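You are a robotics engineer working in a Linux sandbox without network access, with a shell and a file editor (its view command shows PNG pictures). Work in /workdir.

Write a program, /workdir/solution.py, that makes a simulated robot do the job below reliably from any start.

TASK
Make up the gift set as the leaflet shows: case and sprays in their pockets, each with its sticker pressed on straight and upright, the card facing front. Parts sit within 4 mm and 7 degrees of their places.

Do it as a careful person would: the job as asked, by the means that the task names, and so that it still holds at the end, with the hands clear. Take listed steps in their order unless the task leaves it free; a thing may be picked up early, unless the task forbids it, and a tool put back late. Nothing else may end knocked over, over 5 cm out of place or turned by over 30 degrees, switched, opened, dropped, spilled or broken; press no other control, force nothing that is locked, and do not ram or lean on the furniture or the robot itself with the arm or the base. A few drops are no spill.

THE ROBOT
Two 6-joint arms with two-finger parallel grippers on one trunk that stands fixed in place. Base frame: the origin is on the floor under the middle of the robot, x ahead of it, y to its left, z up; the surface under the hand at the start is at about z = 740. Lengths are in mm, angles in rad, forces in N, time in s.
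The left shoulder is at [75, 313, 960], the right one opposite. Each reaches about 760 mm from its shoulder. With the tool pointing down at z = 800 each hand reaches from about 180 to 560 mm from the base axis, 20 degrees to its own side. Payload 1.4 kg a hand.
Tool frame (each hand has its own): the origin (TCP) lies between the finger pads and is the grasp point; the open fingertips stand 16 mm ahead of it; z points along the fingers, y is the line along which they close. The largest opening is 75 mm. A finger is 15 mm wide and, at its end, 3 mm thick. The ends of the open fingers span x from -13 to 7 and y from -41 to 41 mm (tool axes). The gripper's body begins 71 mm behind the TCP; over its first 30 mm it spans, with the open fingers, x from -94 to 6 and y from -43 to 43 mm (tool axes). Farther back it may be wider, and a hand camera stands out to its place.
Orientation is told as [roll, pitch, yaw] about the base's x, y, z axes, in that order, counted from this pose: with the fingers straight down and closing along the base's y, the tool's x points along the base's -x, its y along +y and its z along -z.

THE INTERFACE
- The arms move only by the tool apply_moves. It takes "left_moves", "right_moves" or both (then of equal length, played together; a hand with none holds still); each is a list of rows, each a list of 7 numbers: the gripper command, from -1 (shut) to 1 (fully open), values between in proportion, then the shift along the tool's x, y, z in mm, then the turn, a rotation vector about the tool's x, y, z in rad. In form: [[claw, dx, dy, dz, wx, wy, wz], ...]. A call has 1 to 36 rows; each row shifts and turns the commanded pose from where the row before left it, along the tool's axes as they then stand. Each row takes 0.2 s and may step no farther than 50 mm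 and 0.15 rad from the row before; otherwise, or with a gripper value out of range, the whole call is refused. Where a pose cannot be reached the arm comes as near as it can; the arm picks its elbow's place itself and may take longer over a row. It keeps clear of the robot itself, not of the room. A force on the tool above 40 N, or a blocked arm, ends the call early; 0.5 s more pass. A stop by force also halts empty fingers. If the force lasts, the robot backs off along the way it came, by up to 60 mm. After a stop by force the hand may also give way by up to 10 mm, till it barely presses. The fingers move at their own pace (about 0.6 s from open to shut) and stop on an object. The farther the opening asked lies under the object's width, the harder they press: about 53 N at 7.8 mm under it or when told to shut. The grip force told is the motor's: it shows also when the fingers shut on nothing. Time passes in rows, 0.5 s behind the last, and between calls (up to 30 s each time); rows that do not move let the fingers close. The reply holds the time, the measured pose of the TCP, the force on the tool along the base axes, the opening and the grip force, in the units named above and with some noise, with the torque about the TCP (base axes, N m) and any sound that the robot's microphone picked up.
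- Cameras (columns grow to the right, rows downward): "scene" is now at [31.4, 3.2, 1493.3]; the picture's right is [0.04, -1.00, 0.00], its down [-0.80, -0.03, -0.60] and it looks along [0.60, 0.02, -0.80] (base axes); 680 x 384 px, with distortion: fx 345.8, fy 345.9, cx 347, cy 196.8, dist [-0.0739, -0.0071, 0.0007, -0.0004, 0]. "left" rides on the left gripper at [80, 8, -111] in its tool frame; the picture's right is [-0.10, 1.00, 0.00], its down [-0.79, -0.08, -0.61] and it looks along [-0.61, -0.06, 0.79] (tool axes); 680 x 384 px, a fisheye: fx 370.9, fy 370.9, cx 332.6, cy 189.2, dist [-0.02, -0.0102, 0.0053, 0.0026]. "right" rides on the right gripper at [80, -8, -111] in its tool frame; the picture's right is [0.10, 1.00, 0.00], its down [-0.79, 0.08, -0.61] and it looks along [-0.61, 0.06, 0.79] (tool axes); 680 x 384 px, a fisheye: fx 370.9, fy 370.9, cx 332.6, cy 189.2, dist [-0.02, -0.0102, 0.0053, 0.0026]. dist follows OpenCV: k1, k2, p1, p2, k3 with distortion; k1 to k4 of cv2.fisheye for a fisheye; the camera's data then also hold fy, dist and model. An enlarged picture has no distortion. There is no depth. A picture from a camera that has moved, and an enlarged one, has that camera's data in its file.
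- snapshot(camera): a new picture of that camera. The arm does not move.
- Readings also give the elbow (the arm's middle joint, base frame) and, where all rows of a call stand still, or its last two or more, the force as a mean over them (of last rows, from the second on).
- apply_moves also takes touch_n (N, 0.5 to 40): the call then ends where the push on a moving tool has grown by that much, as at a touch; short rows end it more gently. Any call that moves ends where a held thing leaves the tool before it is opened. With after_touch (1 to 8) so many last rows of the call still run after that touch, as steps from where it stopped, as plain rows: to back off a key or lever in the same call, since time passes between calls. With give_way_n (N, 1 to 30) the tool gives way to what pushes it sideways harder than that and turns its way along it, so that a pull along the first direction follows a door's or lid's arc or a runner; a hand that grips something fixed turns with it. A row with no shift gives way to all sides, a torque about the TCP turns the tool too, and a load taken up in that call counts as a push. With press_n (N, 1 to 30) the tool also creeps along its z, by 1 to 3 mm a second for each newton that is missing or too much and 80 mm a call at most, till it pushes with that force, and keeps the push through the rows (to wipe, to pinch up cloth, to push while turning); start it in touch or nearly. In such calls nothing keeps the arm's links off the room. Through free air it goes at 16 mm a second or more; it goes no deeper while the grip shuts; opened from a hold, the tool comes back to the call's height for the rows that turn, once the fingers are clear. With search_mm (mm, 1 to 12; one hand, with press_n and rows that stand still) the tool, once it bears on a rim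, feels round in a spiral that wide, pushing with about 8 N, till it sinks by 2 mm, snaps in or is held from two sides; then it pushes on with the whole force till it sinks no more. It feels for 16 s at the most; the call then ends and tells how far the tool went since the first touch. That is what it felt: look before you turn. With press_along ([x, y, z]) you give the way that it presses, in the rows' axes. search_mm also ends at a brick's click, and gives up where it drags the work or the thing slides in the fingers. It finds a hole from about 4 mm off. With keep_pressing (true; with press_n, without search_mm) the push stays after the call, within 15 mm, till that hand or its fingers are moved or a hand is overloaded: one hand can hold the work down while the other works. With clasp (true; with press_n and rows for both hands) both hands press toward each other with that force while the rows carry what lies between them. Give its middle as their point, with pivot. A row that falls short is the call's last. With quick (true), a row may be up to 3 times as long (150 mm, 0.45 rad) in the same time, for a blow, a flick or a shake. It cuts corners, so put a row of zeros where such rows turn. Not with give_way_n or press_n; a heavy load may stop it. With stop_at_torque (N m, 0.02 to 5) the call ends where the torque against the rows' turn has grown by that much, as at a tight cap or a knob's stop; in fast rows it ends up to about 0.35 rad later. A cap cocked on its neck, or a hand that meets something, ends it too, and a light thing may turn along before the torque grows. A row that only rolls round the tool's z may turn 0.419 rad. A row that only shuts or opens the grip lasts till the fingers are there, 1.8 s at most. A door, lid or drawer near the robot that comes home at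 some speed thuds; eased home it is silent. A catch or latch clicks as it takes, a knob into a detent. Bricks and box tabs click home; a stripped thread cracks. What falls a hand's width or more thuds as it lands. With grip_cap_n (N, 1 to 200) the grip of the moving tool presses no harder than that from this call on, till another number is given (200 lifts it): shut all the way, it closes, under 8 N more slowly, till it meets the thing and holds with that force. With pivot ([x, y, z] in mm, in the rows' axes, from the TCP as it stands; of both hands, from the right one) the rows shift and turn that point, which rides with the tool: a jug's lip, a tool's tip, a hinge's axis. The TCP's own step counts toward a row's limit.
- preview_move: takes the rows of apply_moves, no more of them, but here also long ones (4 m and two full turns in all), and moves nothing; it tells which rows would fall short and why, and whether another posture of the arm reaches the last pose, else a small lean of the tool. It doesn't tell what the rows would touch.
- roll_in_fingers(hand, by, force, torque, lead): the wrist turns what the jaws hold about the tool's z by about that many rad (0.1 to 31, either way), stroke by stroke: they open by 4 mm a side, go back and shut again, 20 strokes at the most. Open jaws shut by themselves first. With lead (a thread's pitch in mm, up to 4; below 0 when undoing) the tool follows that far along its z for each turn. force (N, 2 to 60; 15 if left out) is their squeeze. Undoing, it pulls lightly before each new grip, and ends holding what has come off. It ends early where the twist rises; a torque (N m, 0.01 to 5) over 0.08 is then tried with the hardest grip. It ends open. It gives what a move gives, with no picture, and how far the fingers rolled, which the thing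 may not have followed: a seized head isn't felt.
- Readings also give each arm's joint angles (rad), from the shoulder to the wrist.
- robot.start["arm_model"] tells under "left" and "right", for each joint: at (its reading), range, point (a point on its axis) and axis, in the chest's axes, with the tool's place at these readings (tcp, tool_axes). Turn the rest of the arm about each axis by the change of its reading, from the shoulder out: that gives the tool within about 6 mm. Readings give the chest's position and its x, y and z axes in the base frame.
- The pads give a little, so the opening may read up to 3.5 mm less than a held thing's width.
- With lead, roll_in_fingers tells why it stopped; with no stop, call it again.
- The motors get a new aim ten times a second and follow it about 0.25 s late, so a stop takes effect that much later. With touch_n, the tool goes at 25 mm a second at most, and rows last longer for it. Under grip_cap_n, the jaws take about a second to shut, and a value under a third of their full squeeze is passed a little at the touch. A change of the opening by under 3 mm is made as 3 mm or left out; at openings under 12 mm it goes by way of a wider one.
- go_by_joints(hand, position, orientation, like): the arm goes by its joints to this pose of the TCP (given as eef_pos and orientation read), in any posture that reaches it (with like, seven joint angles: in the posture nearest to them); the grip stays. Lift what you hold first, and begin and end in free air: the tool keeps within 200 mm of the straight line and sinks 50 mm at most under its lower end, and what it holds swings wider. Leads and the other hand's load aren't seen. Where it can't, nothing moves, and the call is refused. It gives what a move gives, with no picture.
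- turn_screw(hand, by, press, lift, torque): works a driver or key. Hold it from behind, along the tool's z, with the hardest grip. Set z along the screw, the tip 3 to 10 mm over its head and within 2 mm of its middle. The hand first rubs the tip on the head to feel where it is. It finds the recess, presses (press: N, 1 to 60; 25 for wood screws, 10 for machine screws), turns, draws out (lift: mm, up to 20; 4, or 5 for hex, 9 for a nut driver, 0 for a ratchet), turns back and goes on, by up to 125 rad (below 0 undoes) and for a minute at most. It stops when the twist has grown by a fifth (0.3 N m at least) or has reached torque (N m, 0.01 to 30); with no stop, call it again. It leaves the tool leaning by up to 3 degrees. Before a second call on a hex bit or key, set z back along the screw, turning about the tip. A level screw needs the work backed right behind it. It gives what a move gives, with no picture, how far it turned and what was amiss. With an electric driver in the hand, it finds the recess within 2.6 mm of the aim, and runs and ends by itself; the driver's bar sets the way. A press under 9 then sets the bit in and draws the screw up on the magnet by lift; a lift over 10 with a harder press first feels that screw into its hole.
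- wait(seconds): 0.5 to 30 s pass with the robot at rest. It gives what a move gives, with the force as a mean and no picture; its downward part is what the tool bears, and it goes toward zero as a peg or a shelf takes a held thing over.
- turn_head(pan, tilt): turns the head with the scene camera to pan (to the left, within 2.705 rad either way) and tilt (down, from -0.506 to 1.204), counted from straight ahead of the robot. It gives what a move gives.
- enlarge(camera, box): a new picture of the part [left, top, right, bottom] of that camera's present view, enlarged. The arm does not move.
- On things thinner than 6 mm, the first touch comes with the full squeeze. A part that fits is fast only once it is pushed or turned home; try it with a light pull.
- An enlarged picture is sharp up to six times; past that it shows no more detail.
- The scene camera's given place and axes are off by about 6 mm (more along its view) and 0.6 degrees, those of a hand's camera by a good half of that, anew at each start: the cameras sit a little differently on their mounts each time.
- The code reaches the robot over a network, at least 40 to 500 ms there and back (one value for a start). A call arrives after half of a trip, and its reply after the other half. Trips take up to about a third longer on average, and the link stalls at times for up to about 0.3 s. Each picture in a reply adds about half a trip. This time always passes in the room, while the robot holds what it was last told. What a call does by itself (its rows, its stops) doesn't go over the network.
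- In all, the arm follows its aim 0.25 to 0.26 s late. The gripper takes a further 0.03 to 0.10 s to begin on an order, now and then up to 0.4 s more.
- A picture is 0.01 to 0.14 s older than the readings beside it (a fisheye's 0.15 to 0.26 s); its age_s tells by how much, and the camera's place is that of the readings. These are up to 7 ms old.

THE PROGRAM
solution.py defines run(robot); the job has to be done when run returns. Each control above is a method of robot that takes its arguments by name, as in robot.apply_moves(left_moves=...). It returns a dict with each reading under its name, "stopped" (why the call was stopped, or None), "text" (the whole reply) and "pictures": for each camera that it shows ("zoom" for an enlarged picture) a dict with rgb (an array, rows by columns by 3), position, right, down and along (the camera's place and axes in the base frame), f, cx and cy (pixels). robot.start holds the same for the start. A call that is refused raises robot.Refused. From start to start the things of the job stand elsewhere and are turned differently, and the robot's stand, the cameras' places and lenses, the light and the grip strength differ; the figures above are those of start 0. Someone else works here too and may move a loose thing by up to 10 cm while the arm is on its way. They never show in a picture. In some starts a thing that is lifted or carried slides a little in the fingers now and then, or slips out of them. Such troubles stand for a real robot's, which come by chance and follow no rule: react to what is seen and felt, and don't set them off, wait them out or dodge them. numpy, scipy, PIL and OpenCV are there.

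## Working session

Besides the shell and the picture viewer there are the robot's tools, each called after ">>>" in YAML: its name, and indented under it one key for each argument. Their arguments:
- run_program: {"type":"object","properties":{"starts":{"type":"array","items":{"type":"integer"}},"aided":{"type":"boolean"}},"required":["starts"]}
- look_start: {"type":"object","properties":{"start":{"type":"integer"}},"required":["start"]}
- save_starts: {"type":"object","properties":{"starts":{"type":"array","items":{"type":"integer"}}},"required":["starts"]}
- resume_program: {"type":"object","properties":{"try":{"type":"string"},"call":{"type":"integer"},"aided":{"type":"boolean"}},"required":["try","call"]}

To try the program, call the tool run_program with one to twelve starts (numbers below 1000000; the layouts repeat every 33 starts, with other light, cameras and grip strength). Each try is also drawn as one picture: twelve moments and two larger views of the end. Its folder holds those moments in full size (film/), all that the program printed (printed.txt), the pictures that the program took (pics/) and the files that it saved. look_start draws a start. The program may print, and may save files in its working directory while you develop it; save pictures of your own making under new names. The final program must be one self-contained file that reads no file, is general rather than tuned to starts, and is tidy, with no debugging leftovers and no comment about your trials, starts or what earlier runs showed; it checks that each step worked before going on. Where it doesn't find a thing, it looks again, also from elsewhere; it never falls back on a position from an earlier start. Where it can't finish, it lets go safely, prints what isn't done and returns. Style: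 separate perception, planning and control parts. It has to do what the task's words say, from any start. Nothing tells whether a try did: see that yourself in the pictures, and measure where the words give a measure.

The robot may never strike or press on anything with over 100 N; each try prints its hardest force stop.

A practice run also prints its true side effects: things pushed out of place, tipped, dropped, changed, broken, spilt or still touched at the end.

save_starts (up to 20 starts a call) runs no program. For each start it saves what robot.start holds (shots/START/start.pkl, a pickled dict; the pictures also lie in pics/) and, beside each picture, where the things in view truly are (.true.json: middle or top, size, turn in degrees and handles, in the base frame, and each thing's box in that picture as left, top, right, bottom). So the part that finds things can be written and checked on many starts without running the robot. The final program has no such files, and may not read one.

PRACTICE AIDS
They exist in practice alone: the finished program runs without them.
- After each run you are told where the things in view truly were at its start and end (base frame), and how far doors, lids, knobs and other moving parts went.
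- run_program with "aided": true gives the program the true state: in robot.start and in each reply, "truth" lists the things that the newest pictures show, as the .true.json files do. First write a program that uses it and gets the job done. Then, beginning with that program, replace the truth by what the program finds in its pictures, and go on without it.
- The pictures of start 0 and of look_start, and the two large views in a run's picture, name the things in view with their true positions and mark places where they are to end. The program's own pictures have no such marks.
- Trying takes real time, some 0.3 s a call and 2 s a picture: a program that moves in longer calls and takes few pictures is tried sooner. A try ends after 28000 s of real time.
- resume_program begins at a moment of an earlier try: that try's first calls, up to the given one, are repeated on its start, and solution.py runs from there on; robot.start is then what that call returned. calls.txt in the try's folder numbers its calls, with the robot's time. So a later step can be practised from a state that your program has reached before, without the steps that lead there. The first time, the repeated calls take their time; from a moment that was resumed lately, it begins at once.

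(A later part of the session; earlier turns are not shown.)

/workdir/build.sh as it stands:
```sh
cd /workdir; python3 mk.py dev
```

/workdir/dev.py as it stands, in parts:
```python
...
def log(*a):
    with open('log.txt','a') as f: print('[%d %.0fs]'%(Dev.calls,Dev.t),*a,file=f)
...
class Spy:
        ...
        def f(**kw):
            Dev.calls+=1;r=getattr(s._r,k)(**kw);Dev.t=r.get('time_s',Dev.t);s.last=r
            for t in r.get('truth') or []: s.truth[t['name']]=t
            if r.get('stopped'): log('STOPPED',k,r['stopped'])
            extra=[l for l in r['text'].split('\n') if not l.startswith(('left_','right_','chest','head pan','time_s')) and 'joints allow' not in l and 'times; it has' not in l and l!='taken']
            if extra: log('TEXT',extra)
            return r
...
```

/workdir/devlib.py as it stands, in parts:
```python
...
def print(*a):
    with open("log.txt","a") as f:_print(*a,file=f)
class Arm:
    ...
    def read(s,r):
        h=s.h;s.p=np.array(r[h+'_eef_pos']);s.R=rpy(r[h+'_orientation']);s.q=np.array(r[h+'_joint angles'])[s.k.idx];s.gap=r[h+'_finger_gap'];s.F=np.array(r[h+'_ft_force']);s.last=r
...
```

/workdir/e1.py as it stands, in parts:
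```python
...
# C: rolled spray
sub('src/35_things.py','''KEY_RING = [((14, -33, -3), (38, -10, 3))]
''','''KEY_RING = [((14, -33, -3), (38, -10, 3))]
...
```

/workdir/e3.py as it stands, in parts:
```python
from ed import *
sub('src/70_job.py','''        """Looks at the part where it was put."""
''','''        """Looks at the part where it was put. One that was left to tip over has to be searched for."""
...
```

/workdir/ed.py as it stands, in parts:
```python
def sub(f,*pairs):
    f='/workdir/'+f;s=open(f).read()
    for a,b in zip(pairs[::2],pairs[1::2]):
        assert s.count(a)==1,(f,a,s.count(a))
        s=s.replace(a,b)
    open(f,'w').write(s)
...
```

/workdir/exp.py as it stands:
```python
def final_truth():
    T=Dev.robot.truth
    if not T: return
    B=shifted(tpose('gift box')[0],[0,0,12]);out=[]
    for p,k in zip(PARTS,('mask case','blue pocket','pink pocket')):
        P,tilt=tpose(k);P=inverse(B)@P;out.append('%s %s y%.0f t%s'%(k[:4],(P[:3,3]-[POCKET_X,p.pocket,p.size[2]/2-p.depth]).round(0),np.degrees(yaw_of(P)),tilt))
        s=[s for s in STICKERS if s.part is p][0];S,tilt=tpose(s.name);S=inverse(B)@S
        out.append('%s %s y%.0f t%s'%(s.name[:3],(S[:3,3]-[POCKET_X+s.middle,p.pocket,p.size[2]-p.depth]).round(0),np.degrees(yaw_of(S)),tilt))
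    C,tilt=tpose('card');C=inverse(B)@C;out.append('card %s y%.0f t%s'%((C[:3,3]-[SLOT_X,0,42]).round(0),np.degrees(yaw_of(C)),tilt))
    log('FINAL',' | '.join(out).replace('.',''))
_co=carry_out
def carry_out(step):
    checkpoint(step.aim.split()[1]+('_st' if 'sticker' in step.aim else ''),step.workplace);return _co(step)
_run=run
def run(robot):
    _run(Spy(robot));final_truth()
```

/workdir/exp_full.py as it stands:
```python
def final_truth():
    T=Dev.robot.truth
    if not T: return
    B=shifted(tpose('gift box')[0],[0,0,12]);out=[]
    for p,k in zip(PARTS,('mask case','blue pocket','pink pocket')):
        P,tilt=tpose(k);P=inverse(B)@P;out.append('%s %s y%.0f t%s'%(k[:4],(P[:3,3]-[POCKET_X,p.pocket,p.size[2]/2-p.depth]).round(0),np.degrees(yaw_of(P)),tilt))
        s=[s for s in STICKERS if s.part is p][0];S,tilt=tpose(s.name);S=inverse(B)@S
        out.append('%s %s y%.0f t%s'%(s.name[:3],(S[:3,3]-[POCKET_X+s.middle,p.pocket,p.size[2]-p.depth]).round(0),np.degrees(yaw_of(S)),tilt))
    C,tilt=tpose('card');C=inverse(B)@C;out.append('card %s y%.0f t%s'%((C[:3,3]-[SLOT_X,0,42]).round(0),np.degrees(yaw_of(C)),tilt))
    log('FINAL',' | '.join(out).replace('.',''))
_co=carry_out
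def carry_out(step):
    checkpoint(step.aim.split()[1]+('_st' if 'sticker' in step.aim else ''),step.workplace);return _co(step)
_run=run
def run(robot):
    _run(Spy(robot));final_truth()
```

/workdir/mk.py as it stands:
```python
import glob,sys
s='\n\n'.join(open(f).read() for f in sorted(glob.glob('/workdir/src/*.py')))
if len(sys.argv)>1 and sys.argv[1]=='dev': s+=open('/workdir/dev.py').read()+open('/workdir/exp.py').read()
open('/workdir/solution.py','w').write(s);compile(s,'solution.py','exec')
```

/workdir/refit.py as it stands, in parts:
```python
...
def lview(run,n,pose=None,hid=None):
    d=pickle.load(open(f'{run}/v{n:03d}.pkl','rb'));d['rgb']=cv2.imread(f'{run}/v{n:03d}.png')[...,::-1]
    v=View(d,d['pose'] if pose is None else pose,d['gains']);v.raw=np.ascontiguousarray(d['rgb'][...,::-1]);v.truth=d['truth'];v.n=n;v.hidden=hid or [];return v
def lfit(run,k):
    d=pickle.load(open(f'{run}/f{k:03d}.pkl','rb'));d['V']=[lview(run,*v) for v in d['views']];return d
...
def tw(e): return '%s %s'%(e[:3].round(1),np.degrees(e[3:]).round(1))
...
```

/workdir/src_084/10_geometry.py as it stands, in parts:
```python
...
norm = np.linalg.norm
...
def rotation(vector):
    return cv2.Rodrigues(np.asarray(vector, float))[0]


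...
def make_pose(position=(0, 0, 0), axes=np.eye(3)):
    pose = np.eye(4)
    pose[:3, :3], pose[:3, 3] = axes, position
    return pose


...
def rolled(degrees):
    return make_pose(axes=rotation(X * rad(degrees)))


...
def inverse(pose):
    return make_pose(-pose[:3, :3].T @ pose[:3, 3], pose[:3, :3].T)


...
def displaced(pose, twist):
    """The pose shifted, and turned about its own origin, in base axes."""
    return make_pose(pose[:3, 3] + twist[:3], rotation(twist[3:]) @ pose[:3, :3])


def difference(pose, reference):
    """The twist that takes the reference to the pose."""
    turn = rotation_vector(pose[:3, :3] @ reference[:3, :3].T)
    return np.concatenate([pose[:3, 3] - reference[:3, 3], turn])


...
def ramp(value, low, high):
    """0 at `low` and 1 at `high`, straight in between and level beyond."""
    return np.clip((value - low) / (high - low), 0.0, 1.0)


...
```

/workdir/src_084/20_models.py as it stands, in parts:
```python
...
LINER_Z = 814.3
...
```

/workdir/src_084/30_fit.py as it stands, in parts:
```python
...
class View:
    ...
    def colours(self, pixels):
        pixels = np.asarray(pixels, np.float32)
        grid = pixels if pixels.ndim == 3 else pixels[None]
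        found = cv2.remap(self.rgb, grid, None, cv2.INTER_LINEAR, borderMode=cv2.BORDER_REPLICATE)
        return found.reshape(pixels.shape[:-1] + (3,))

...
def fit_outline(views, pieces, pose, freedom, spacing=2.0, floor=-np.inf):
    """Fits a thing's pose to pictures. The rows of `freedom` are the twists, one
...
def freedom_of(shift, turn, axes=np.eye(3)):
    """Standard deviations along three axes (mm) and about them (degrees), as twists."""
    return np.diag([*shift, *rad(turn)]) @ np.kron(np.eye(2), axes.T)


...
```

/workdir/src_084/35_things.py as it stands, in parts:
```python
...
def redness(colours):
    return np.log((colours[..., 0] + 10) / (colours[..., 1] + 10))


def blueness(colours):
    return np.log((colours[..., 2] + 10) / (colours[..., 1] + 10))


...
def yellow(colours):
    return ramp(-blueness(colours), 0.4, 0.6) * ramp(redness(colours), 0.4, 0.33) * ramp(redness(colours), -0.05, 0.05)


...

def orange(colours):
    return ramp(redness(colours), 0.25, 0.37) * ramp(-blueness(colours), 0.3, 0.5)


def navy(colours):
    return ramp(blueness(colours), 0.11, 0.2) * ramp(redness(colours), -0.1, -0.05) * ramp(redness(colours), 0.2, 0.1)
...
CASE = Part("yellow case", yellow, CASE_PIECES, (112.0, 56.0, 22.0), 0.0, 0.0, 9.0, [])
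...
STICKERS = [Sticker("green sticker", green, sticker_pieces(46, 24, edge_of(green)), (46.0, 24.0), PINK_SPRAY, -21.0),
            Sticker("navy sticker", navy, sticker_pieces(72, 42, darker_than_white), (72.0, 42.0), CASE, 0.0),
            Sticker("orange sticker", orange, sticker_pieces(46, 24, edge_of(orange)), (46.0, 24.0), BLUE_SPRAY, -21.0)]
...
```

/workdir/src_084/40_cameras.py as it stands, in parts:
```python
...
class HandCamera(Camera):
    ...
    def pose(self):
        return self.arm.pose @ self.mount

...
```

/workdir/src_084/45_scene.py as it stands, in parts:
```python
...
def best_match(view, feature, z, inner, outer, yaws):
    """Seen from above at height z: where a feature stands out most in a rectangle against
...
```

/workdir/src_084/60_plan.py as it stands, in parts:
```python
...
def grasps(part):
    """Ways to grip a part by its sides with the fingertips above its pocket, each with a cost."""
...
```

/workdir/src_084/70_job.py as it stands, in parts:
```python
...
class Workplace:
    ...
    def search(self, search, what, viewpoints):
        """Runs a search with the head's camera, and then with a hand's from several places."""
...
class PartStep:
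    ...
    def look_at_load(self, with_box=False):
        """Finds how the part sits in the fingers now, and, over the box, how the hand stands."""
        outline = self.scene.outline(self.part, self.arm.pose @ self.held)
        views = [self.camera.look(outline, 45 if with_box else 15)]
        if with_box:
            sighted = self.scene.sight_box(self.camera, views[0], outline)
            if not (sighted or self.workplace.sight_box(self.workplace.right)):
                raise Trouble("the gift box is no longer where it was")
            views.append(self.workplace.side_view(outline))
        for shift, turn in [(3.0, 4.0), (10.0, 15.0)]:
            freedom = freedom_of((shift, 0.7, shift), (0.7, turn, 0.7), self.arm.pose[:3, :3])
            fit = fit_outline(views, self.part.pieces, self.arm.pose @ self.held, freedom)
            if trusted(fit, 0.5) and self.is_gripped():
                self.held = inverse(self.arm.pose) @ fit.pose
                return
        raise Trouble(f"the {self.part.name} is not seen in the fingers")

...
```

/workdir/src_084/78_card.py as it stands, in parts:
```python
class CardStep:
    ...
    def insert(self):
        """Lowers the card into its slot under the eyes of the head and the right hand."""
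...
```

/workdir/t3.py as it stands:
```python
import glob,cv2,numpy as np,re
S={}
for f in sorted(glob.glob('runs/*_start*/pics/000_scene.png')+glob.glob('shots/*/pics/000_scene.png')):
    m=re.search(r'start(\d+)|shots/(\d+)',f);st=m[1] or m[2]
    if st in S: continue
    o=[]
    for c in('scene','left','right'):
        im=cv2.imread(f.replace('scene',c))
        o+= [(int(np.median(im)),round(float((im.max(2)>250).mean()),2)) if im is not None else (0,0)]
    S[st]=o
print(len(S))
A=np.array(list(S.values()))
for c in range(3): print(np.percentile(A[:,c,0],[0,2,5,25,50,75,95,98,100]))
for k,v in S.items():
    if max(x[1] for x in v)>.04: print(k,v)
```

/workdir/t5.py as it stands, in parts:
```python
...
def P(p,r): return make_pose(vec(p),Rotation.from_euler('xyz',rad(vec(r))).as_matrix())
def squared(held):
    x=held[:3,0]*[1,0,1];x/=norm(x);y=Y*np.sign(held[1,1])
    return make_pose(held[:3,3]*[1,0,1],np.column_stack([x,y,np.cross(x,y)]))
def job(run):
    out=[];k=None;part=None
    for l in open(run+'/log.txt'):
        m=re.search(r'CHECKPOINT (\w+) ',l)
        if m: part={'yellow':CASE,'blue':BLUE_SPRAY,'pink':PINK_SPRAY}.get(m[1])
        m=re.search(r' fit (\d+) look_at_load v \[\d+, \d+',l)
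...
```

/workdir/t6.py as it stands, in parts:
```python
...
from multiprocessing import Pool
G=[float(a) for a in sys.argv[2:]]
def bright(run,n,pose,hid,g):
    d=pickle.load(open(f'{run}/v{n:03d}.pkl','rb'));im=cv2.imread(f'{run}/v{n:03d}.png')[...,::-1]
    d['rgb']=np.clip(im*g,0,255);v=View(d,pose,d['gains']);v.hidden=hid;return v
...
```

```bash
cd /workdir && sed -n 146,330p src/45_scene.py; sed -n 110,220p src/75_sticker.py
```

```text
    def orient_case(self, view):
        """Tells the case's ends apart in a view of its right side. The dark seam under its lid is
        broken by the latch in the middle of that side, and by two hinges on the other."""
        def seam(places):
            wall = lattice(places, [-CASE.size[1] / 2], np.arange(-1, 9, 0.25))[:, 0]
            shades = brightness(view.colours(view.project(transform(self.places[CASE.name], wall))))
            return np.median((np.minimum(shades[:, :-12], shades[:, 12:]) - shades[:, 6:-6]).max(1))

        if seam([-4, -2, 0, 2, 4]) > 0.12 + 1.5 * seam([-32, -28, -24, 24, 28, 32]):
            self.places[CASE.name] = self.places[CASE.name] @ flat_pose([0, 0, 0], np.pi)

    def orient_spray(self, part, view):
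        """Tells whether a spray has rolled over: then a view of its right side lacks the wire of its key ring."""
        angles = rad(np.arange(160, 381, 10))
        circles = np.multiply.outer(RING_RADIUS + np.array([-2.5, 0, 2.5]), np.column_stack(
            [np.cos(angles), np.sin(angles), np.zeros(len(angles))]))

        def wire_share(middle):
            inner, wire, outer = np.log(view.colours(view.project(transform(place, middle + circles))) + 10)
            return np.mean(ramp(np.sum((wire - inner) * (wire - outer), 1), 0.01, 0.05))

        place, steps = self.places[part.name], np.arange(-3.75, 4, 0.75)
        if max(map(wire_share, RING_MIDDLE + lattice(steps, steps, [0]).reshape(-1, 3))) < 0.45:
            self.places[part.name] = place @ rolled(-90)

    def guess_part(self, part, view):
        """Poses to try for a part, from its colour in a picture."""
        lift, z = part.size[2] / 2, MAT_Z
        for _ in range(2):
            if part is CASE:
                pose, contrast = best_match(view, yellow, z + lift, (108, 52), (140, 84), np.arange(-90, 90, 10))
            else:
                pose, contrast = best_match(view, part.colour, z + lift, (16, 16), (56, 56), [0])
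            z = self.ground(pose[:3, 3])
        if contrast < 0.3:
            return []
        if part is CASE:
            return [pose]
        return [flat_pose(pose[:3, 3], yaw) @ make_pose([-23, 0, 0]) for yaw in rad(np.arange(0, 360, 24))]

    def search_part(self, part, camera, area=WORK_AREA):
        """Searches an area for a part. Returns whether it was found."""
        self.places.pop(part.name, None)
        wide = camera.look(area, 0)
        guesses = self.guess_part(part, wide)
        if not guesses:
            return False
        view = camera.look(np.vstack([self.outline(part, guess) for guess in guesses]), 15)
        fit = max((self.fit_part(part, [view], guess, 5.0, 10.0) for guess in guesses), key=attrgetter("support"))
        return self.accept(part, self.fit_part(part, [view], self.levelled(part, fit.pose), 3.0, 3.0))

    def levelled(self, part, pose):
        """The pose of a part that lies flat at this place, unless it is on the box."""
        if self.over_box(pose):
            return pose
        middle = transform(pose, [part.balance, 0, 0])
        return flat_pose([*pose[:2, 3], self.ground(middle) + part.size[2] / 2], yaw_of(pose))

    def accept(self, thing, fit):
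        """Notes a thing's fitted pose if it can be trusted. Returns whether it can."""
        if trusted(fit):
            self.places[thing.name] = fit.pose
        return trusted(fit)

    def search_sticker(self, sticker, camera, area=WORK_AREA):
        """Searches an area for a sticker on the peel block. Returns whether it was found."""
        inner = np.array(sticker.size) - 4
        guess, contrast = best_match(camera.look(area, 0), sticker.colour, LINER_Z, inner, inner + 24, [-15, 0, 15])
        if contrast < 0.2:
            return False
        view = camera.look(transform(guess, sticker.pieces[0].corners), 25)
        fit = fit_outline([view], sticker.pieces, guess, freedom_of((4, 4, 0.3), (0.2, 0.2, 8)), 1.0)
        return self.accept(sticker, fit)

    def sticker_place(self, sticker):
        """The pose of a sticker that is on its part."""
        part = self.places[sticker.part.name]
        return upright(part) @ make_pose([sticker.middle, 0, sticker.part.size[2] / 2])

    def fit_laid_sticker(self, sticker, views):
        """By how much a sticker on its part is off its place, or None if it is not seen there."""
        place = self.sticker_place(sticker)
        for spread in (1.0, 3.0):
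            freedom = freedom_of((3 * spread, 3 * spread, 0.5), (0.5, 1, 4 * spread))
            fit = fit_outline(views, sticker.pieces, place, freedom, 1.0)
            if trusted(fit, 0.5):
                return difference(fit.pose, place) * [1, 1, 0, 0, 0, 1]
        return None

    def fit_standing_card(self, view, pose, freedom):
        view.hide(transform(upright(pose), cuboid((-14, -95, -4), (14, 95, 20))))
        return fit_outline([view], CARD_PIECES, pose, freedom)

    def search_card(self, camera, area=WORK_AREA):
        """Searches an area for the card in its stand. Returns whether it was found."""
        wide = camera.look(area + [0, 0, 50], 0)
        for part in PARTS:
            if part.name in self.places:
                wide.hide(self.outline(part))
        border_z = BAR_FLOOR_Z + CARD_HEIGHT - 6
        guess, contrast = best_match(wide, yellow, border_z, (8, 150), (36, 190), np.arange(-20, 21, 4))
        if contrast < 0.2:
            return False
        guess[2, 3] = BAR_FLOOR_Z
        view = camera.look(transform(guess, CARD_PIECES[0].corners), 20)
        fit = self.fit_standing_card(view, guess, freedom_of((6, 6, 0.3), (0.2, 3, 2)))
        if trusted(fit):
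            self.card = fit.pose
        return trusted(fit)

    def refit_card(self, view, pose):
        """The standing card's pose as a hand's camera sees it."""
        fit = self.fit_standing_card(view, pose, freedom_of((4, 4, 3), (1, 1.5, 1.5)))
        return fit.pose if trusted(fit) else pose

    def card_foot(self, view):
        """How far behind the slot of its stand the card bears on the bar: where its yellow border begins,
        or at the bar's back edge if its top is bare. 0 if the card's border is down in the slot."""
        steps = np.arange(-8, 26, 0.25)
        top = lattice(steps, np.arange(-55, 56, 5), [BAR_TOP_Z - BAR_FLOOR_Z])[:, :, 0]
        colours = view.colours(view.project(transform(upright(self.card), top)))
        border = yellow(colours) > 0.5
        shown = border.sum(0) >= 12
        if shown.mean() > 0.6:
            return min(float(np.median(steps[border.argmax(0)][shown])), BAR_BACK)
        wood, behind = np.median(coolness(colours[steps < -4])), coolness(colours[np.abs(steps - 6) < 2])
        return BAR_BACK if np.mean(np.abs(behind - wood) < 0.13) > 0.8 else 0.0

    def card_lean(self, views):
        """By how many degrees the card leans away from the robot in its slot, or None if it is not seen in there."""
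        fit = fit_outline(views, CARD_PIECES, self.slot(), freedom_of((1, 1, 4), (1.5, 3, 0.5)), floor=BOX_Z + 1)
        off = difference(fit.pose, self.slot())
        if trusted(fit, 0.7) and off[2] < 3.5 and np.all(np.abs(off) < [4, 4, 6, *rad([3, 7, 3])]):
            return float(np.degrees(off[4]))
        return None
    def misalignment(self):
        """By how much the resting sticker is off its place. Its part may have shifted under the touch."""
        resting = offered_pose(self.sticker, 0, LAID_SLOPE)
        views = self.views(self.goal @ resting)
        found = self.fit(views, self.goal @ resting, transform(self.goal, X * self.length / 2))
        views[0].hide(transform(found, 1.08 * self.sticker.pieces[0].corners))
        self.scene.refit_seated(self.sticker.part, views[0])
        self.goal = self.scene.sticker_place(self.sticker)
        return difference(found, self.goal @ resting) * [1, 1, 0, 0, 0, 1]

    def line_up(self):
        """Rests the sticker's far end on its part, and slides it right there."""
        for height in (12, 4):
            self.arm.move(self.hovering(height), 6.0)
            self.look_at_load()
        aim = self.goal @ laying_pose(self.sticker, self.held)
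        self.arm.move(aim, 3.0)
        for tolerance in (1.0, 1.2, 1.4, 1.7, 2.0, 2.5):
            self.arm.settle(aim, (0.7, 0.7, 1.5), 4)
            off = self.misalignment()
            if norm(off[:2]) < tolerance and abs(off[5]) < rad(2 * tolerance):
                return
            here = make_pose([*self.arm.pose[:2, 3], aim[2, 3]], self.arm.pose[:3, :3])
            aim = displaced(shifted(here, -off[:3]), -turn_about(off[3:], self.goal[:3, 3], here[:3, 3]))
        raise Trouble(f"the {self.sticker.name} does not come to its place")

    def lift(self):
        self.arm.move(shifted(self.arm.pose, Z * 15), 3.0)

    def dab(self, arm, tool, point):
        """Presses on a point, and stays there. Returns whether the fingers met it."""
        height = max(arm.pose[2, 3], tool[2, 3] + point[2] + 7)
        way = [make_pose([*pose[:2, 3], height], tool[:3, :3]) for pose in (arm.pose, shifted(tool, point))]
        arm.push(shifted(tool, point - Z), -Z * PRESSING_FORCE, way)
        return arm.miss(shifted(tool, point), (8.0, 8.0, 9.0), 4.0) < 1

    def release(self):
        """Pins the sticker's far end down and draws the right fingers off it."""
        spot = self.pinning_spot()
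        self.helper.move(shifted(self.pin, spot + Z * 12), 10.0)
        self.helper.settle(shifted(self.pin, spot + Z * 12), (2.0, 2.0, 4.0), 3)
        self.dab(self.helper, self.pin, spot)
        self.arm.grip(6)
        tip = transform(inverse(self.goal) @ self.arm.pose, Z * TIP)
        self.arm.move(self.goal @ pinch_pose(tip + [-30, 0, 2]), 3.0)
        clear = self.goal @ pinch_pose(tip + [-42, -45, 12])
        self.arm.move(self.scene.box @ pinch_pose([-80, -230, 100], rad(45)), 20.0, by_way_of=[clear])
        self.held = None
        self.unpin()

    def unpin(self):
        self.helper.move(shifted(self.helper.pose, Z * 25), 7.0)

    def press(self):
        """Presses the sticker on all over, with the hand that can do it more upright."""
        spots = transform(self.goal, pressing_spots(self.sticker))
        plans = {arm: plan_press(arm, spots[[0, 1, -2, -1]], Obstacles(self.scene, self.sticker.part))
                 for arm in (self.helper, self.arm)}
        arm = min(plans, key=lambda arm: plans[arm][0])
        tool = plans[arm][1]
        if tool is None:
            raise Trouble(f"no hand reaches all over the {self.sticker.name}")
        self.workplace.rest(arm.partner)
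        self.workplace.travel(arm, shifted(tool, spots[0] + Z * 45))
        self.workplace.sight_box(arm)
        arm.grip(0)
        arm.move(shifted(tool, spots[0] + Z * 8))
        missed = sum(not (self.dab(arm, tool, spot) or self.dab(arm, tool, spot)) for spot in spots)
        arm.move(shifted(arm.pose, Z * 30), 8.0)
        if missed > 1:
            raise Trouble(f"the {self.sticker.name} is not pressed on all over")
```

```bash
cd /workdir && python3 - <<'E'
from ed import *
sub('src/35_things.py','''def orange(colours):
    return ramp(redness(colours), 0.25, 0.37) * ramp(-blueness(colours), 0.3, 0.5)
''','''def orange(colours):
    """In bright light the camera cuts off its red, so that it looks yellow."""
    reddish = np.maximum(ramp(redness(colours), 0.25, 0.37), 0.7 * ramp(colours[..., 0], 195, 215))
    return reddish * ramp(-blueness(colours), 0.3, 0.5)
''')
sub('src/70_job.py','''        for shift, turn in [(3.0, 4.0), (10.0, 15.0)]:
            freedom = freedom_of((shift, 0.7, shift), (0.7, turn, 0.7), self.arm.pose[:3, :3])
            fit = fit_outline(views, self.part.pieces, self.arm.pose @ self.held, freedom)
''','''        for shift, turn in [(3.0, 4.0), (10.0, 15.0)]:
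            freedom = freedom_of((shift, 0.5, shift), (0.3, turn, 0.3), self.arm.pose[:3, :3])
            fit = fit_outline(views, self.part.pieces, self.arm.pose @ squared(self.held), freedom)
''')
E
cat src/60_plan.py | sed -n 1,260p; cat ed.py
```

```text
# ---------------------------------------------------------------------------
# Planning: keeping clear of things
# ---------------------------------------------------------------------------

def hand_pose(position, yaw=0.0, pitch=0.0):
    """The tool pointing down, then pitched forward and turned (degrees)."""
    return make_pose(position, rotation(Z * rad(yaw)) @ rotation(-Y * rad(pitch)) @ TOOL_DOWN)


def rest_pose(arm):
    return hand_pose([250, 430 * arm.sign, 900])


def sighting_poses(scene, arm):
    """Poses from which a hand's camera sees the box from different sides."""
    places = [(-100, 55, 128, -20, 5), (-60, 35, 98, 0, 25), (-90, 0, 130, 25, 15), (-80, 60, 140, -50, 20)]
    return [scene.box @ hand_pose([x, y * arm.sign, z], yaw * arm.sign, pitch) for x, y, z, yaw, pitch in places]


def watching_pose(scene, y):
    """A pose from which the right hand's camera sees the box from the side, clear of a hand at work at that y."""
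    return scene.box @ hand_pose([-45, min(y, 0) - 215, 130], 85, 45)


def fill(bodies):
    """Points all over some convex bodies."""
    points = []
    for corners in bodies:
        for first, second in combinations(corners, 2):
            points.append(np.linspace(first, second, 2 + int(norm(second - first) / 7)))
    points = np.vstack(bodies + points)
    return points[np.unique((points / [6, 3, 6]).round(), axis=0, return_index=True)[1]]


@lru_cache(maxsize=None)
def hand_points(gap):
    return fill(hand_bodies(gap))


def part_points(part):
    return fill([cuboid(*corners) for corners in part_blocks(part)])


class Obstacles:
    """The things of a scene as blocks, but for one that is being handled."""

    def __init__(self, scene, but=None):
        self.blocks = []
        self.add(np.eye(4), (0, -900, 0), (1000, 900, TABLE_Z))
        self.add(np.eye(4), (WORK_HIGH[0], -900, 0), (1000, 900, 1100))
        middle, half = np.array(MAT_MIDDLE), np.array(MAT_SIZE) / 2
        self.add(scene.box, (*(middle - half), -50), (*(middle + half), MAT_Z - BOX_Z))
        half = np.array(BOX_SIZE) / 2
        self.add(scene.box, (*-half, -50), (*half, 0))
        for corner in half * [[1, 1], [1, -1], [-1, 1], [-1, -1]]:
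            self.add(scene.box, (*(corner - 20), -50), (*(corner + 20), -7))
        for part in PARTS:
            if part is not but and part.name in scene.places:
                for low, high in part_blocks(part):
                    self.add(scene.places[part.name], low, high)
        for sticker in STICKERS:
            if sticker is not but and sticker.name in scene.places:
                near = -sticker.size[0] / 2
                self.add(scene.places[sticker.name], (near, -40, -70), (near + 90, 40, 0))
        if scene.card is not None and but != "card":
            self.add(scene.card, (-6, -CARD_WIDTH / 2, 0), (6, CARD_WIDTH / 2, CARD_HEIGHT))
            self.add(scene.card, (-14, -92, 0), (14, 92, BAR_TOP_Z - BAR_FLOOR_Z))

    def with_hand(self, pose, gap):
        """The same obstacles, with a hand at this pose among them."""
        for body in hand_bodies(gap):
            self.add(pose, body.min(0), body.max(0))
        return self

    def add(self, pose, low, high):
        self.blocks.append((inverse(pose @ make_pose(np.add(low, high) / 2)), np.subtract(high, low) / 2))

    def clearance(self, points, poses):
        """The least distance from the blocks that some points have at any of the poses."""
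        least = np.inf
        for pose in poses:
            for frame, half in self.blocks:
                beyond = np.abs(transform(frame @ pose, points)) - half
                least = min(least, (norm(np.maximum(beyond, 0), axis=1) + np.minimum(beyond.max(1), 0)).min())
        return least


def strain(arm, poses):
    """A cost for being stretched or near a joint's stop at the worst of some poses."""
    worst = 0.0
    for pose in poses:
        joints = arm.calibration.reach(pose)
        if joints is None or arm.chain.leeway(joints) < 0.05:
            return np.inf
        worst = max(worst, 3 * ramp(joints[2], 1.0, 0.4) ** 2 + 2 * ramp(arm.chain.leeway(joints), 0.2, 0.05))
    return worst


def plan_route(arm, goal, obstacles, load=np.empty((0, 3))):
    """Poses through which the arm can swing to a goal, with its hand and load clear of things."""
    points = np.vstack([hand_points(5 * round(arm.gap / 5)), load])
    begin = arm.pose
    room = min(14.0, obstacles.clearance(points, [begin, goal]) - 2)
    routes = [[]]
    for rise in (20, 45, 80, 130):
        for back in (0, -rise):
            above = [shifted(pose, [back, 0, rise]) for pose in (begin, goal)]
            routes += [above[:1], above[1:], above]
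    routes += [[*route, rest_pose(arm)] for route in ([], [shifted(begin, [0, 0, 45])])]
    for route in routes:
        stops = [arm.joints] + [arm.calibration.reach(pose) for pose in route + [goal]]
        if all(joints is not None for joints in stops):
            way = (np.linspace(first, second, 2 + int(np.abs(second - first).max() / 0.05))
                   for first, second in zip(stops, stops[1:]))
            poses = (arm.calibration.pose(joints) for leg in way for joints in leg)
            if all(obstacles.clearance(points, [pose]) >= room for pose in poses):
                return route + [goal]
    raise Trouble(f"the {arm.side} hand has no clear way")


# ---------------------------------------------------------------------------
# Planning: how to grip a part, and where to take it
# ---------------------------------------------------------------------------

Transfer = namedtuple("Transfer", "grasp opening goal")
Transfer.__doc__ = """The tool's pose in the part's frame, the fingers' opening, and the pose to put the part in."""

HOVER = make_pose([20, 0, -85])
CLOSE_BY = make_pose([10, 0, -45])
ON_EDGE = shifted(rolled(-30), Z * 7)


def grasps(part):
    """Ways to grip a part by its sides with the fingertips above its pocket, each with a cost."""
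    for flip in (0, np.pi):
        for pitch in (-20, -10, 0, 10, 15, 20, 25, 30, 35, 40, 45):
            axes = rotation(-Y * rad(pitch)) @ rotation(Z * flip) @ TOOL_DOWN
            lowest = (np.vstack(finger_sections(0, 1)) @ axes.T)[:, 2].min()
            height = part.depth + 3.5 - part.size[2] / 2 - lowest
            yield make_pose([part.balance - 10 * axes[0, 2], 0, height], axes), abs(pitch - 10) / 25


def grasp_cost(arm, obstacles, tool, opening):
    """What it costs to come to a tool pose with the fingers open, or to leave it."""
    way = [tool, tool @ CLOSE_BY, tool @ HOVER]
    room = obstacles.clearance(hand_points(opening), way)
    if room < 0.5:
        return np.inf
    return strain(arm, [tool, way[2], shifted(tool, [0, 0, 45])]) + 2 * ramp(room, 6, 0.5)


def resting_places(scene, part, obstacles):
    """Free places to put a part down on, nearest first, and least turned from its pocket first."""
    here = scene.places[part.name][:3, 3]
    spots = [here] + [transform(scene.box, [x, y, 0]) for x in (-10, -35, -180) for y in range(200, 341, 35)]
    spots.sort(key=lambda spot: norm(spot[:2] - here[:2]) + 100 * (scene.ground(spot) != MAT_Z))
    points = part_points(part)
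    for yaw in (0, 30, -30, 60, -60, 75, -75, 90, -90):
        for spot in spots:
            pose = flat_pose([*spot[:2], scene.ground(spot) + part.size[2] / 2], yaw_of(scene.box) + rad(yaw))
            grounds = {scene.ground(corner) for corner in transform(pose, cuboid(*part_blocks(part)[0]) * 0.8)}
            if len(grounds) == 1 and BOX_Z not in grounds and obstacles.clearance(points[points[:, 2] > 0], [pose]) > 6:
                yield pose


def plan_transfer(arm, scene, part):
    """The best way to take a part to its pocket, or else to a place from which it can be gripped for that.
    A spray that has rolled over is set down there on an edge, from which it tips onto its next side."""
    obstacles = Obstacles(scene, part)
    narrow = part.size[1] + 12
    openings = {min(part.size[1] + 22, FULL_OPENING): 0.0, narrow: 0.7}
    pocket = scene.pocket(part)
    has_rolled = scene.places[part.name][2, 2] < 0.5

    def pick_cost(pose, grasp):
        return min((grasp_cost(arm, obstacles, pose @ grasp, opening) + cost, opening)
                   for opening, cost in openings.items())

    picks, fitting = [], []
    for grasp, cost in grasps(part):
        placing = grasp_cost(arm, obstacles, pocket @ grasp, narrow)
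        if np.isfinite(placing):
            fitting.append(grasp)
        if has_rolled:
            grasp, placing = rolled(90) @ grasp, np.inf
        picking, opening = pick_cost(scene.places[part.name], grasp)
        if np.isfinite(picking):
            picks.append((cost + picking + placing, cost + picking, Transfer(grasp, opening, pocket)))
    if any(np.isfinite(pick[0]) for pick in picks):
        return min(picks, key=lambda pick: pick[0])[2]
    picks = [pick[2] for pick in sorted(picks, key=lambda pick: pick[1])[:6]]
    for place in resting_places(scene, part, obstacles) if picks else []:
        if any(pick_cost(place, grasp)[0] < 2 for grasp in fitting[:3]):
            goal = place @ ON_EDGE if has_rolled else place
            for pick in picks:
                if grasp_cost(arm, obstacles, goal @ pick.grasp, narrow) < 2 + has_rolled:
                    return pick._replace(goal=goal)
    raise Trouble(f"the {part.name} lies where it cannot be gripped")
def sub(f,*pairs):
    f='/workdir/'+f;s=open(f).read()
    for a,b in zip(pairs[::2],pairs[1::2]):
        assert s.count(a)==1,(f,a,s.count(a))
        s=s.replace(a,b)
    open(f,'w').write(s)
def between(f,a,b,new):
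    f='/workdir/'+f;s=open(f).read();assert s.count(a)==1,(f,a,s.count(a));i=s.index(a);j=s.index(b,i+1) if b else len(s)
    open(f,'w').write(s[:i]+new+s[j:])
```

```bash
cd /workdir && python3 - <<'E'
from ed import *
sub('src/60_plan.py','''def grasp_cost(arm, obstacles, tool, opening):''','''def squared(held):
    """A part's pose in the tool's frame as the flat pads allow it: midway between them, and parallel to them."""
    normal = held[:3, np.argmax(np.abs(held[1, :3]))]
    turn = rotation(np.cross(normal, Y) * np.sign(normal[1]))
    return make_pose(held[:3, 3] * [1, 0, 1], turn @ held[:3, :3])


def grasp_cost(arm, obstacles, tool, opening):''')
E
python3 - <<'E'
import sys;sys.path.insert(0,'/workdir')
from refit import *
np.set_printoptions(precision=3)
for g in (list(grasps(CASE))[3][0],list(grasps(CASE))[15][0],rolled(90)@list(grasps(CASE))[15][0]):
    h=displaced(inverse(g),np.array([1,2,3,.03,0,-.05]));print(tw(difference(squared(h),inverse(g))))
E
export OMP_NUM_THREADS=1 OPENBLAS_NUM_THREADS=1; ONLY=orang python3 t6.py '085_start733*,085_start7340,085_start7343,085_start7361' 1.0 1.5 2.0 | grep orang
cat > t7.py <<'E'
from refit import *
from t6 import bright
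for run in sorted(glob.glob('runs/085_*')):
    L=[l for l in open(run+'/log.txt') if 'search_sticker' in l];o=[]
    for l in (L[2],L[-1]):
        n=int(re.search(r'v \[(\d+)',l)[1])-1;v0=lview(run,n);ref=lfit(run,int(re.search(r'fit (\d+)',l)[1]))['fit'][0]
        for g in (1,1.3,1.6):
            s=STICKERS[2];inner=np.array(s.size)-4
            p,c=best_match(bright(run,n,v0.pose,[],g),s.colour,LINER_Z,inner,inner+24,[-15,0,15]);o.append('%.2f(%.0f)'%(c,norm(p[:2,3]-ref[:2,3])))
    print(run,*o)
E
python3 - <<'E'
s=open('/workdir/t6.py').read().replace("G=[float(a) for a in sys.argv[2:]]","G=[float(a) for a in sys.argv[2:]] if 't6' in sys.argv[0] else []");open('/workdir/t6.py','w').write(s)
E
python3 t7.py
```

```text
[1. 0. 3.] [ 0. -0. -0.]
[ 1. -0.  3.] [ 0.  0. -0.]
[ 1. -0.  3.] [ 0.  0. -0.]
orang  fit                n 25 sup 0.95/0.80 | g1.00 sup 0.95/0.80 d 0.0/0.0 | g1.50 sup 0.95/0.80 d 0.0/0.1 | g2.00 sup 0.95/0.81 d 0.1/0.2
orang  fit_laid_sticker   n 10 sup 1.00/1.00 | g1.00 sup 1.00/1.00 d 0.0/0.0 | g1.50 sup 1.00/1.00 d 0.2/0.5 | g2.00 sup 1.00/1.00 d 0.6/0.9
orang  fit_landmark       n 16 sup 1.00/0.81 | g1.00 sup 1.00/0.81 d 0.0/0.0 | g1.50 sup 1.00/0.84 d 0.1/0.6 | g2.00 sup 0.92/0.00 d 0.6/1.2
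orang  search_sticker     n 12 sup 1.00/1.00 | g1.00 sup 1.00/1.00 d 0.0/0.0 | g1.50 sup 1.00/1.00 d 0.2/0.3 | g2.00 sup 1.00/1.00 d 0.4/0.5
runs/085_start7338 0.68(1) 0.70(1) 0.71(1) 0.70(0) 0.71(0) 0.72(0)
runs/085_start7339 0.71(1) 0.71(1) 0.57(1) 0.68(1) 0.69(1) 0.56(1)
runs/085_start7340 0.67(1) 0.69(1) 0.69(1) 0.69(2) 0.71(2) 0.72(2)
runs/085_start7341 0.67(1) 0.69(1) 0.69(1) 0.68(0) 0.70(0) 0.70(0)
runs/085_start7342 0.66(2) 0.61(2) 0.54(2) 0.66(1) 0.61(1) 0.54(1)
runs/085_start7343 0.69(1) 0.71(1) 0.58(1) 0.70(0) 0.72(0) 0.60(0)
runs/085_start7344 0.67(1) 0.68(1) 0.56(2) 0.68(1) 0.69(2) 0.57(2)
runs/085_start7345 0.67(2) 0.70(2) 0.57(2) 0.65(2) 0.67(2) 0.56(1)
runs/085_start7359 0.70(1) 0.70(1) 0.57(1) 0.70(1) 0.71(1) 0.58(1)
runs/085_start7360 0.69(1) 0.70(1) 0.70(2) 0.69(0) 0.71(0) 0.71(0)
runs/085_start7361 0.68(1) 0.68(1) 0.55(1) 0.71(0) 0.70(0) 0.56(0)
runs/085_start7362 0.70(1) 0.72(1) 0.70(1) 0.69(1) 0.71(1) 0.70(1)
```

>>> save_starts:
  starts: [9900,9901,9902,9903,9904,9905,9906,9907,9908,9909,9910,9911,9912,9913,9914,9915,9916,9917,9918,9919]

```text
shots/9900: start.pkl, pics/000_scene.true.json, pics/000_right.true.json, pics/000_left.true.json
shots/9901: start.pkl, pics/000_scene.true.json, pics/000_right.true.json, pics/000_left.true.json
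shots/9902: start.pkl, pics/000_scene.true.json, pics/000_right.true.json, pics/000_left.true.json
shots/9903: start.pkl, pics/000_scene.true.json, pics/000_right.true.json, pics/000_left.true.json
shots/9904: start.pkl, pics/000_scene.true.json, pics/000_right.true.json, pics/000_left.true.json
shots/9905: start.pkl, pics/000_scene.true.json, pics/000_right.true.json, pics/000_left.true.json
shots/9906: start.pkl, pics/000_scene.true.json, pics/000_right.true.json, pics/000_left.true.json
shots/9907: start.pkl, pics/000_scene.true.json, pics/000_right.true.json, pics/000_left.true.json
shots/9908: start.pkl, pics/000_scene.true.json, pics/000_right.true.json, pics/000_left.true.json
shots/9909: start.pkl, pics/000_scene.true.json, pics/000_right.true.json, pics/000_left.true.json
shots/9910: start.pkl, pics/000_scene.true.json, pics/000_right.true.json, pics/000_left.true.json
shots/9911: start.pkl, pics/000_scene.true.json, pics/000_right.true.json, pics/000_left.true.json
shots/9912: start.pkl, pics/000_scene.true.json, pics/000_right.true.json, pics/000_left.true.json
shots/9913: start.pkl, pics/000_scene.true.json, pics/000_right.true.json, pics/000_left.true.json
shots/9914: start.pkl, pics/000_scene.true.json, pics/000_right.true.json, pics/000_left.true.json
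shots/9915: start.pkl, pics/000_scene.true.json, pics/000_right.true.json, pics/000_left.true.json
shots/9916: start.pkl, pics/000_scene.true.json, pics/000_right.true.json, pics/000_left.true.json
shots/9917: start.pkl, pics/000_scene.true.json, pics/000_right.true.json, pics/000_left.true.json
shots/9918: start.pkl, pics/000_scene.true.json, pics/000_right.true.json, pics/000_left.true.json
shots/9919: start.pkl, pics/000_scene.true.json, pics/000_right.true.json, pics/000_left.true.json
```

>>> save_starts:
  starts: [9933,9934,9935,9936,9937,9938,9939,9940,9941,9942,9943,9944,9945,9946,9947,9948,9949,9950,9951,9952]

```text
shots/9933: start.pkl, pics/000_scene.true.json, pics/000_right.true.json, pics/000_left.true.json
shots/9934: start.pkl, pics/000_scene.true.json, pics/000_right.true.json, pics/000_left.true.json
shots/9935: start.pkl, pics/000_scene.true.json, pics/000_right.true.json, pics/000_left.true.json
shots/9936: start.pkl, pics/000_scene.true.json, pics/000_right.true.json, pics/000_left.true.json
shots/9937: start.pkl, pics/000_scene.true.json, pics/000_right.true.json, pics/000_left.true.json
shots/9938: start.pkl, pics/000_scene.true.json, pics/000_right.true.json, pics/000_left.true.json
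shots/9939: start.pkl, pics/000_scene.true.json, pics/000_right.true.json, pics/000_left.true.json
shots/9940: start.pkl, pics/000_scene.true.json, pics/000_right.true.json, pics/000_left.true.json
shots/9941: start.pkl, pics/000_scene.true.json, pics/000_right.true.json, pics/000_left.true.json
shots/9942: start.pkl, pics/000_scene.true.json, pics/000_right.true.json, pics/000_left.true.json
shots/9943: start.pkl, pics/000_scene.true.json, pics/000_right.true.json, pics/000_left.true.json
shots/9944: start.pkl, pics/000_scene.true.json, pics/000_right.true.json, pics/000_left.true.json
shots/9945: start.pkl, pics/000_scene.true.json, pics/000_right.true.json, pics/000_left.true.json
shots/9946: start.pkl, pics/000_scene.true.json, pics/000_right.true.json, pics/000_left.true.json
shots/9947: start.pkl, pics/000_scene.true.json, pics/000_right.true.json, pics/000_left.true.json
shots/9948: start.pkl, pics/000_scene.true.json, pics/000_right.true.json, pics/000_left.true.json
shots/9949: start.pkl, pics/000_scene.true.json, pics/000_right.true.json, pics/000_left.true.json
shots/9950: start.pkl, pics/000_scene.true.json, pics/000_right.true.json, pics/000_left.true.json
shots/9951: start.pkl, pics/000_scene.true.json, pics/000_right.true.json, pics/000_left.true.json
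shots/9952: start.pkl, pics/000_scene.true.json, pics/000_right.true.json, pics/000_left.true.json
```

>>> save_starts:
  starts: [9966,9967,9968,9969,9970,9971,9972,9973,9974,9975,9976,9977,9978,9979,9980,9981,9982,9983,9984,9985]

```text
shots/9966: start.pkl, pics/000_scene.true.json, pics/000_right.true.json, pics/000_left.true.json
shots/9967: start.pkl, pics/000_scene.true.json, pics/000_right.true.json, pics/000_left.true.json
shots/9968: start.pkl, pics/000_scene.true.json, pics/000_right.true.json, pics/000_left.true.json
shots/9969: start.pkl, pics/000_scene.true.json, pics/000_right.true.json, pics/000_left.true.json
shots/9970: start.pkl, pics/000_scene.true.json, pics/000_right.true.json, pics/000_left.true.json
shots/9971: start.pkl, pics/000_scene.true.json, pics/000_right.true.json, pics/000_left.true.json
shots/9972: start.pkl, pics/000_scene.true.json, pics/000_right.true.json, pics/000_left.true.json
shots/9973: start.pkl, pics/000_scene.true.json, pics/000_right.true.json, pics/000_left.true.json
shots/9974: start.pkl, pics/000_scene.true.json, pics/000_right.true.json, pics/000_left.true.json
shots/9975: start.pkl, pics/000_scene.true.json, pics/000_right.true.json, pics/000_left.true.json
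shots/9976: start.pkl, pics/000_scene.true.json, pics/000_right.true.json, pics/000_left.true.json
shots/9977: start.pkl, pics/000_scene.true.json, pics/000_right.true.json, pics/000_left.true.json
shots/9978: start.pkl, pics/000_scene.true.json, pics/000_right.true.json, pics/000_left.true.json
shots/9979: start.pkl, pics/000_scene.true.json, pics/000_right.true.json, pics/000_left.true.json
shots/9980: start.pkl, pics/000_scene.true.json, pics/000_right.true.json, pics/000_left.true.json
shots/9981: start.pkl, pics/000_scene.true.json, pics/000_right.true.json, pics/000_left.true.json
shots/9982: start.pkl, pics/000_scene.true.json, pics/000_right.true.json, pics/000_left.true.json
shots/9983: start.pkl, pics/000_scene.true.json, pics/000_right.true.json, pics/000_left.true.json
shots/9984: start.pkl, pics/000_scene.true.json, pics/000_right.true.json, pics/000_left.true.json
shots/9985: start.pkl, pics/000_scene.true.json, pics/000_right.true.json, pics/000_left.true.json
```

>>> save_starts:
  starts: [9999,10000,10001,10002,10003,10004,10005,10006,10007,10008,10009,10010,10011,10012,10013,10014,10015,10016,10017,10018]

```text
shots/9999: start.pkl, pics/000_scene.true.json, pics/000_right.true.json, pics/000_left.true.json
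shots/10000: start.pkl, pics/000_scene.true.json, pics/000_right.true.json, pics/000_left.true.json
shots/10001: start.pkl, pics/000_scene.true.json, pics/000_right.true.json, pics/000_left.true.json
shots/10002: start.pkl, pics/000_scene.true.json, pics/000_right.true.json, pics/000_left.true.json
shots/10003: start.pkl, pics/000_scene.true.json, pics/000_right.true.json, pics/000_left.true.json
shots/10004: start.pkl, pics/000_scene.true.json, pics/000_right.true.json, pics/000_left.true.json
shots/10005: start.pkl, pics/000_scene.true.json, pics/000_right.true.json, pics/000_left.true.json
shots/10006: start.pkl, pics/000_scene.true.json, pics/000_right.true.json, pics/000_left.true.json
shots/10007: start.pkl, pics/000_scene.true.json, pics/000_right.true.json, pics/000_left.true.json
shots/10008: start.pkl, pics/000_scene.true.json, pics/000_right.true.json, pics/000_left.true.json
shots/10009: start.pkl, pics/000_scene.true.json, pics/000_right.true.json, pics/000_left.true.json
shots/10010: start.pkl, pics/000_scene.true.json, pics/000_right.true.json, pics/000_left.true.json
shots/10011: start.pkl, pics/000_scene.true.json, pics/000_right.true.json, pics/000_left.true.json
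shots/10012: start.pkl, pics/000_scene.true.json, pics/000_right.true.json, pics/000_left.true.json
shots/10013: start.pkl, pics/000_scene.true.json, pics/000_right.true.json, pics/000_left.true.json
shots/10014: start.pkl, pics/000_scene.true.json, pics/000_right.true.json, pics/000_left.true.json
shots/10015: start.pkl, pics/000_scene.true.json, pics/000_right.true.json, pics/000_left.true.json
shots/10016: start.pkl, pics/000_scene.true.json, pics/000_right.true.json, pics/000_left.true.json
shots/10017: start.pkl, pics/000_scene.true.json, pics/000_right.true.json, pics/000_left.true.json
shots/10018: start.pkl, pics/000_scene.true.json, pics/000_right.true.json, pics/000_left.true.json
```

>>> save_starts:
  starts: [10032,10033,10034,10035,10036,10037,10038,10039,10040,10041,10042,10043,10044,10045,10046,10047,10048,10049,10050,10051]

```text
shots/10032: start.pkl, pics/000_scene.true.json, pics/000_right.true.json, pics/000_left.true.json
shots/10033: start.pkl, pics/000_scene.true.json, pics/000_right.true.json, pics/000_left.true.json
shots/10034: start.pkl, pics/000_scene.true.json, pics/000_right.true.json, pics/000_left.true.json
shots/10035: start.pkl, pics/000_scene.true.json, pics/000_right.true.json, pics/000_left.true.json
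shots/10036: start.pkl, pics/000_scene.true.json, pics/000_right.true.json, pics/000_left.true.json
shots/10037: start.pkl, pics/000_scene.true.json, pics/000_right.true.json, pics/000_left.true.json
shots/10038: start.pkl, pics/000_scene.true.json, pics/000_right.true.json, pics/000_left.true.json
shots/10039: start.pkl, pics/000_scene.true.json, pics/000_right.true.json, pics/000_left.true.json
shots/10040: start.pkl, pics/000_scene.true.json, pics/000_right.true.json, pics/000_left.true.json
shots/10041: start.pkl, pics/000_scene.true.json, pics/000_right.true.json, pics/000_left.true.json
shots/10042: start.pkl, pics/000_scene.true.json, pics/000_right.true.json, pics/000_left.true.json
shots/10043: start.pkl, pics/000_scene.true.json, pics/000_right.true.json, pics/000_left.true.json
shots/10044: start.pkl, pics/000_scene.true.json, pics/000_right.true.json, pics/000_left.true.json
shots/10045: start.pkl, pics/000_scene.true.json, pics/000_right.true.json, pics/000_left.true.json
shots/10046: start.pkl, pics/000_scene.true.json, pics/000_right.true.json, pics/000_left.true.json
shots/10047: start.pkl, pics/000_scene.true.json, pics/000_right.true.json, pics/000_left.true.json
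shots/10048: start.pkl, pics/000_scene.true.json, pics/000_right.true.json, pics/000_left.true.json
shots/10049: start.pkl, pics/000_scene.true.json, pics/000_right.true.json, pics/000_left.true.json
shots/10050: start.pkl, pics/000_scene.true.json, pics/000_right.true.json, pics/000_left.true.json
shots/10051: start.pkl, pics/000_scene.true.json, pics/000_right.true.json, pics/000_left.true.json
```

```bash
cd /workdir && sed -i 's/>.04/>.1/' t3.py && python3 t3.py
```

```text
217
[ 94.   103.32 106.8  118.   129.   141.   154.2  165.68 194.  ]
[ 92.    98.32 104.8  120.   131.   143.   162.2  166.68 187.  ]
[ 86.    96.64  99.8  115.   125.   137.   155.   169.04 254.  ]
5 [(150, 0.02), (163, 0.15), (149, 0.0)]
44 [(129, 0.0), (149, 0.12), (124, 0.0)]
3505 [(148, 0.0), (158, 0.12), (171, 0.04)]
3540 [(141, 0.0), (184, 0.27), (147, 0.0)]
3574 [(147, 0.0), (140, 0.17), (128, 0.0)]
7328 [(144, 0.01), (120, 0.0), (254, 0.8)]
7359 [(147, 0.0), (167, 0.16), (139, 0.0)]
7361 [(153, 0.0), (158, 0.14), (206, 0.46)]
10000 [(131, 0.0), (155, 0.14), (143, 0.0)]
10007 [(152, 0.0), (187, 0.32), (123, 0.0)]
10009 [(142, 0.0), (165, 0.23), (118, 0.0)]
10018 [(147, 0.0), (150, 0.11), (143, 0.0)]
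10034 [(128, 0.0), (165, 0.17), (114, 0.0)]
10039 [(156, 0.03), (166, 0.14), (150, 0.0)]
10047 [(194, 0.27), (168, 0.06), (122, 0.0)]
9909 [(149, 0.02), (165, 0.21), (170, 0.04)]
9910 [(149, 0.01), (142, 0.16), (113, 0.0)]
9913 [(137, 0.0), (153, 0.15), (126, 0.0)]
9917 [(136, 0.0), (164, 0.21), (167, 0.04)]
9940 [(138, 0.0), (154, 0.17), (124, 0.0)]
9944 [(129, 0.0), (162, 0.27), (144, 0.0)]
9948 [(166, 0.02), (168, 0.12), (146, 0.0)]
9967 [(131, 0.0), (154, 0.19), (147, 0.0)]
9982 [(134, 0.0), (144, 0.11), (127, 0.0)]
9984 [(148, 0.0), (149, 0.14), (140, 0.0)]
```

```bash
cd /workdir && cat >> t3.py <<'E'
print('layout2',[(k,v[2]) for k,v in S.items() if int(k)%33==2])
import pickle
for c in range(3):
    o=sorted((v[c][0],k) for k,v in S.items() if int(k)>9000 and int(k)<11000);print(c,o[:4],o[-4:])
E
python3 t3.py | tail -4
```

```text
layout2 [('2', (139, 0.0)), ('35', (119, 0.0)), ('68', (116, 0.0)), ('101', (133, 0.0)), ('3368', (126, 0.0)), ('7295', (130, 0.0)), ('7328', (254, 0.8)), ('7361', (206, 0.46)), ('10001', (121, 0.0)), ('10034', (114, 0.0)), ('9902', (130, 0.0)), ('9935', (122, 0.0)), ('9968', (126, 0.0))]
0 [(94, '10012'), (103, '10014'), (104, '9972'), (105, '9966')] [(166, '9948'), (173, '9942'), (181, '9980'), (194, '10047')]
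1 [(99, '9914'), (105, '9966'), (106, '9975'), (107, '9905')] [(166, '10039'), (168, '10047'), (168, '9948'), (187, '10007')]
2 [(91, '9985'), (96, '10050'), (99, '10040'), (100, '10051')] [(166, '10005'), (167, '9917'), (170, '9909'), (170, '9983')]
```

```bash
cd /workdir && cp exp_full.py exp.py && sh build.sh
```

```text
(no output)
```

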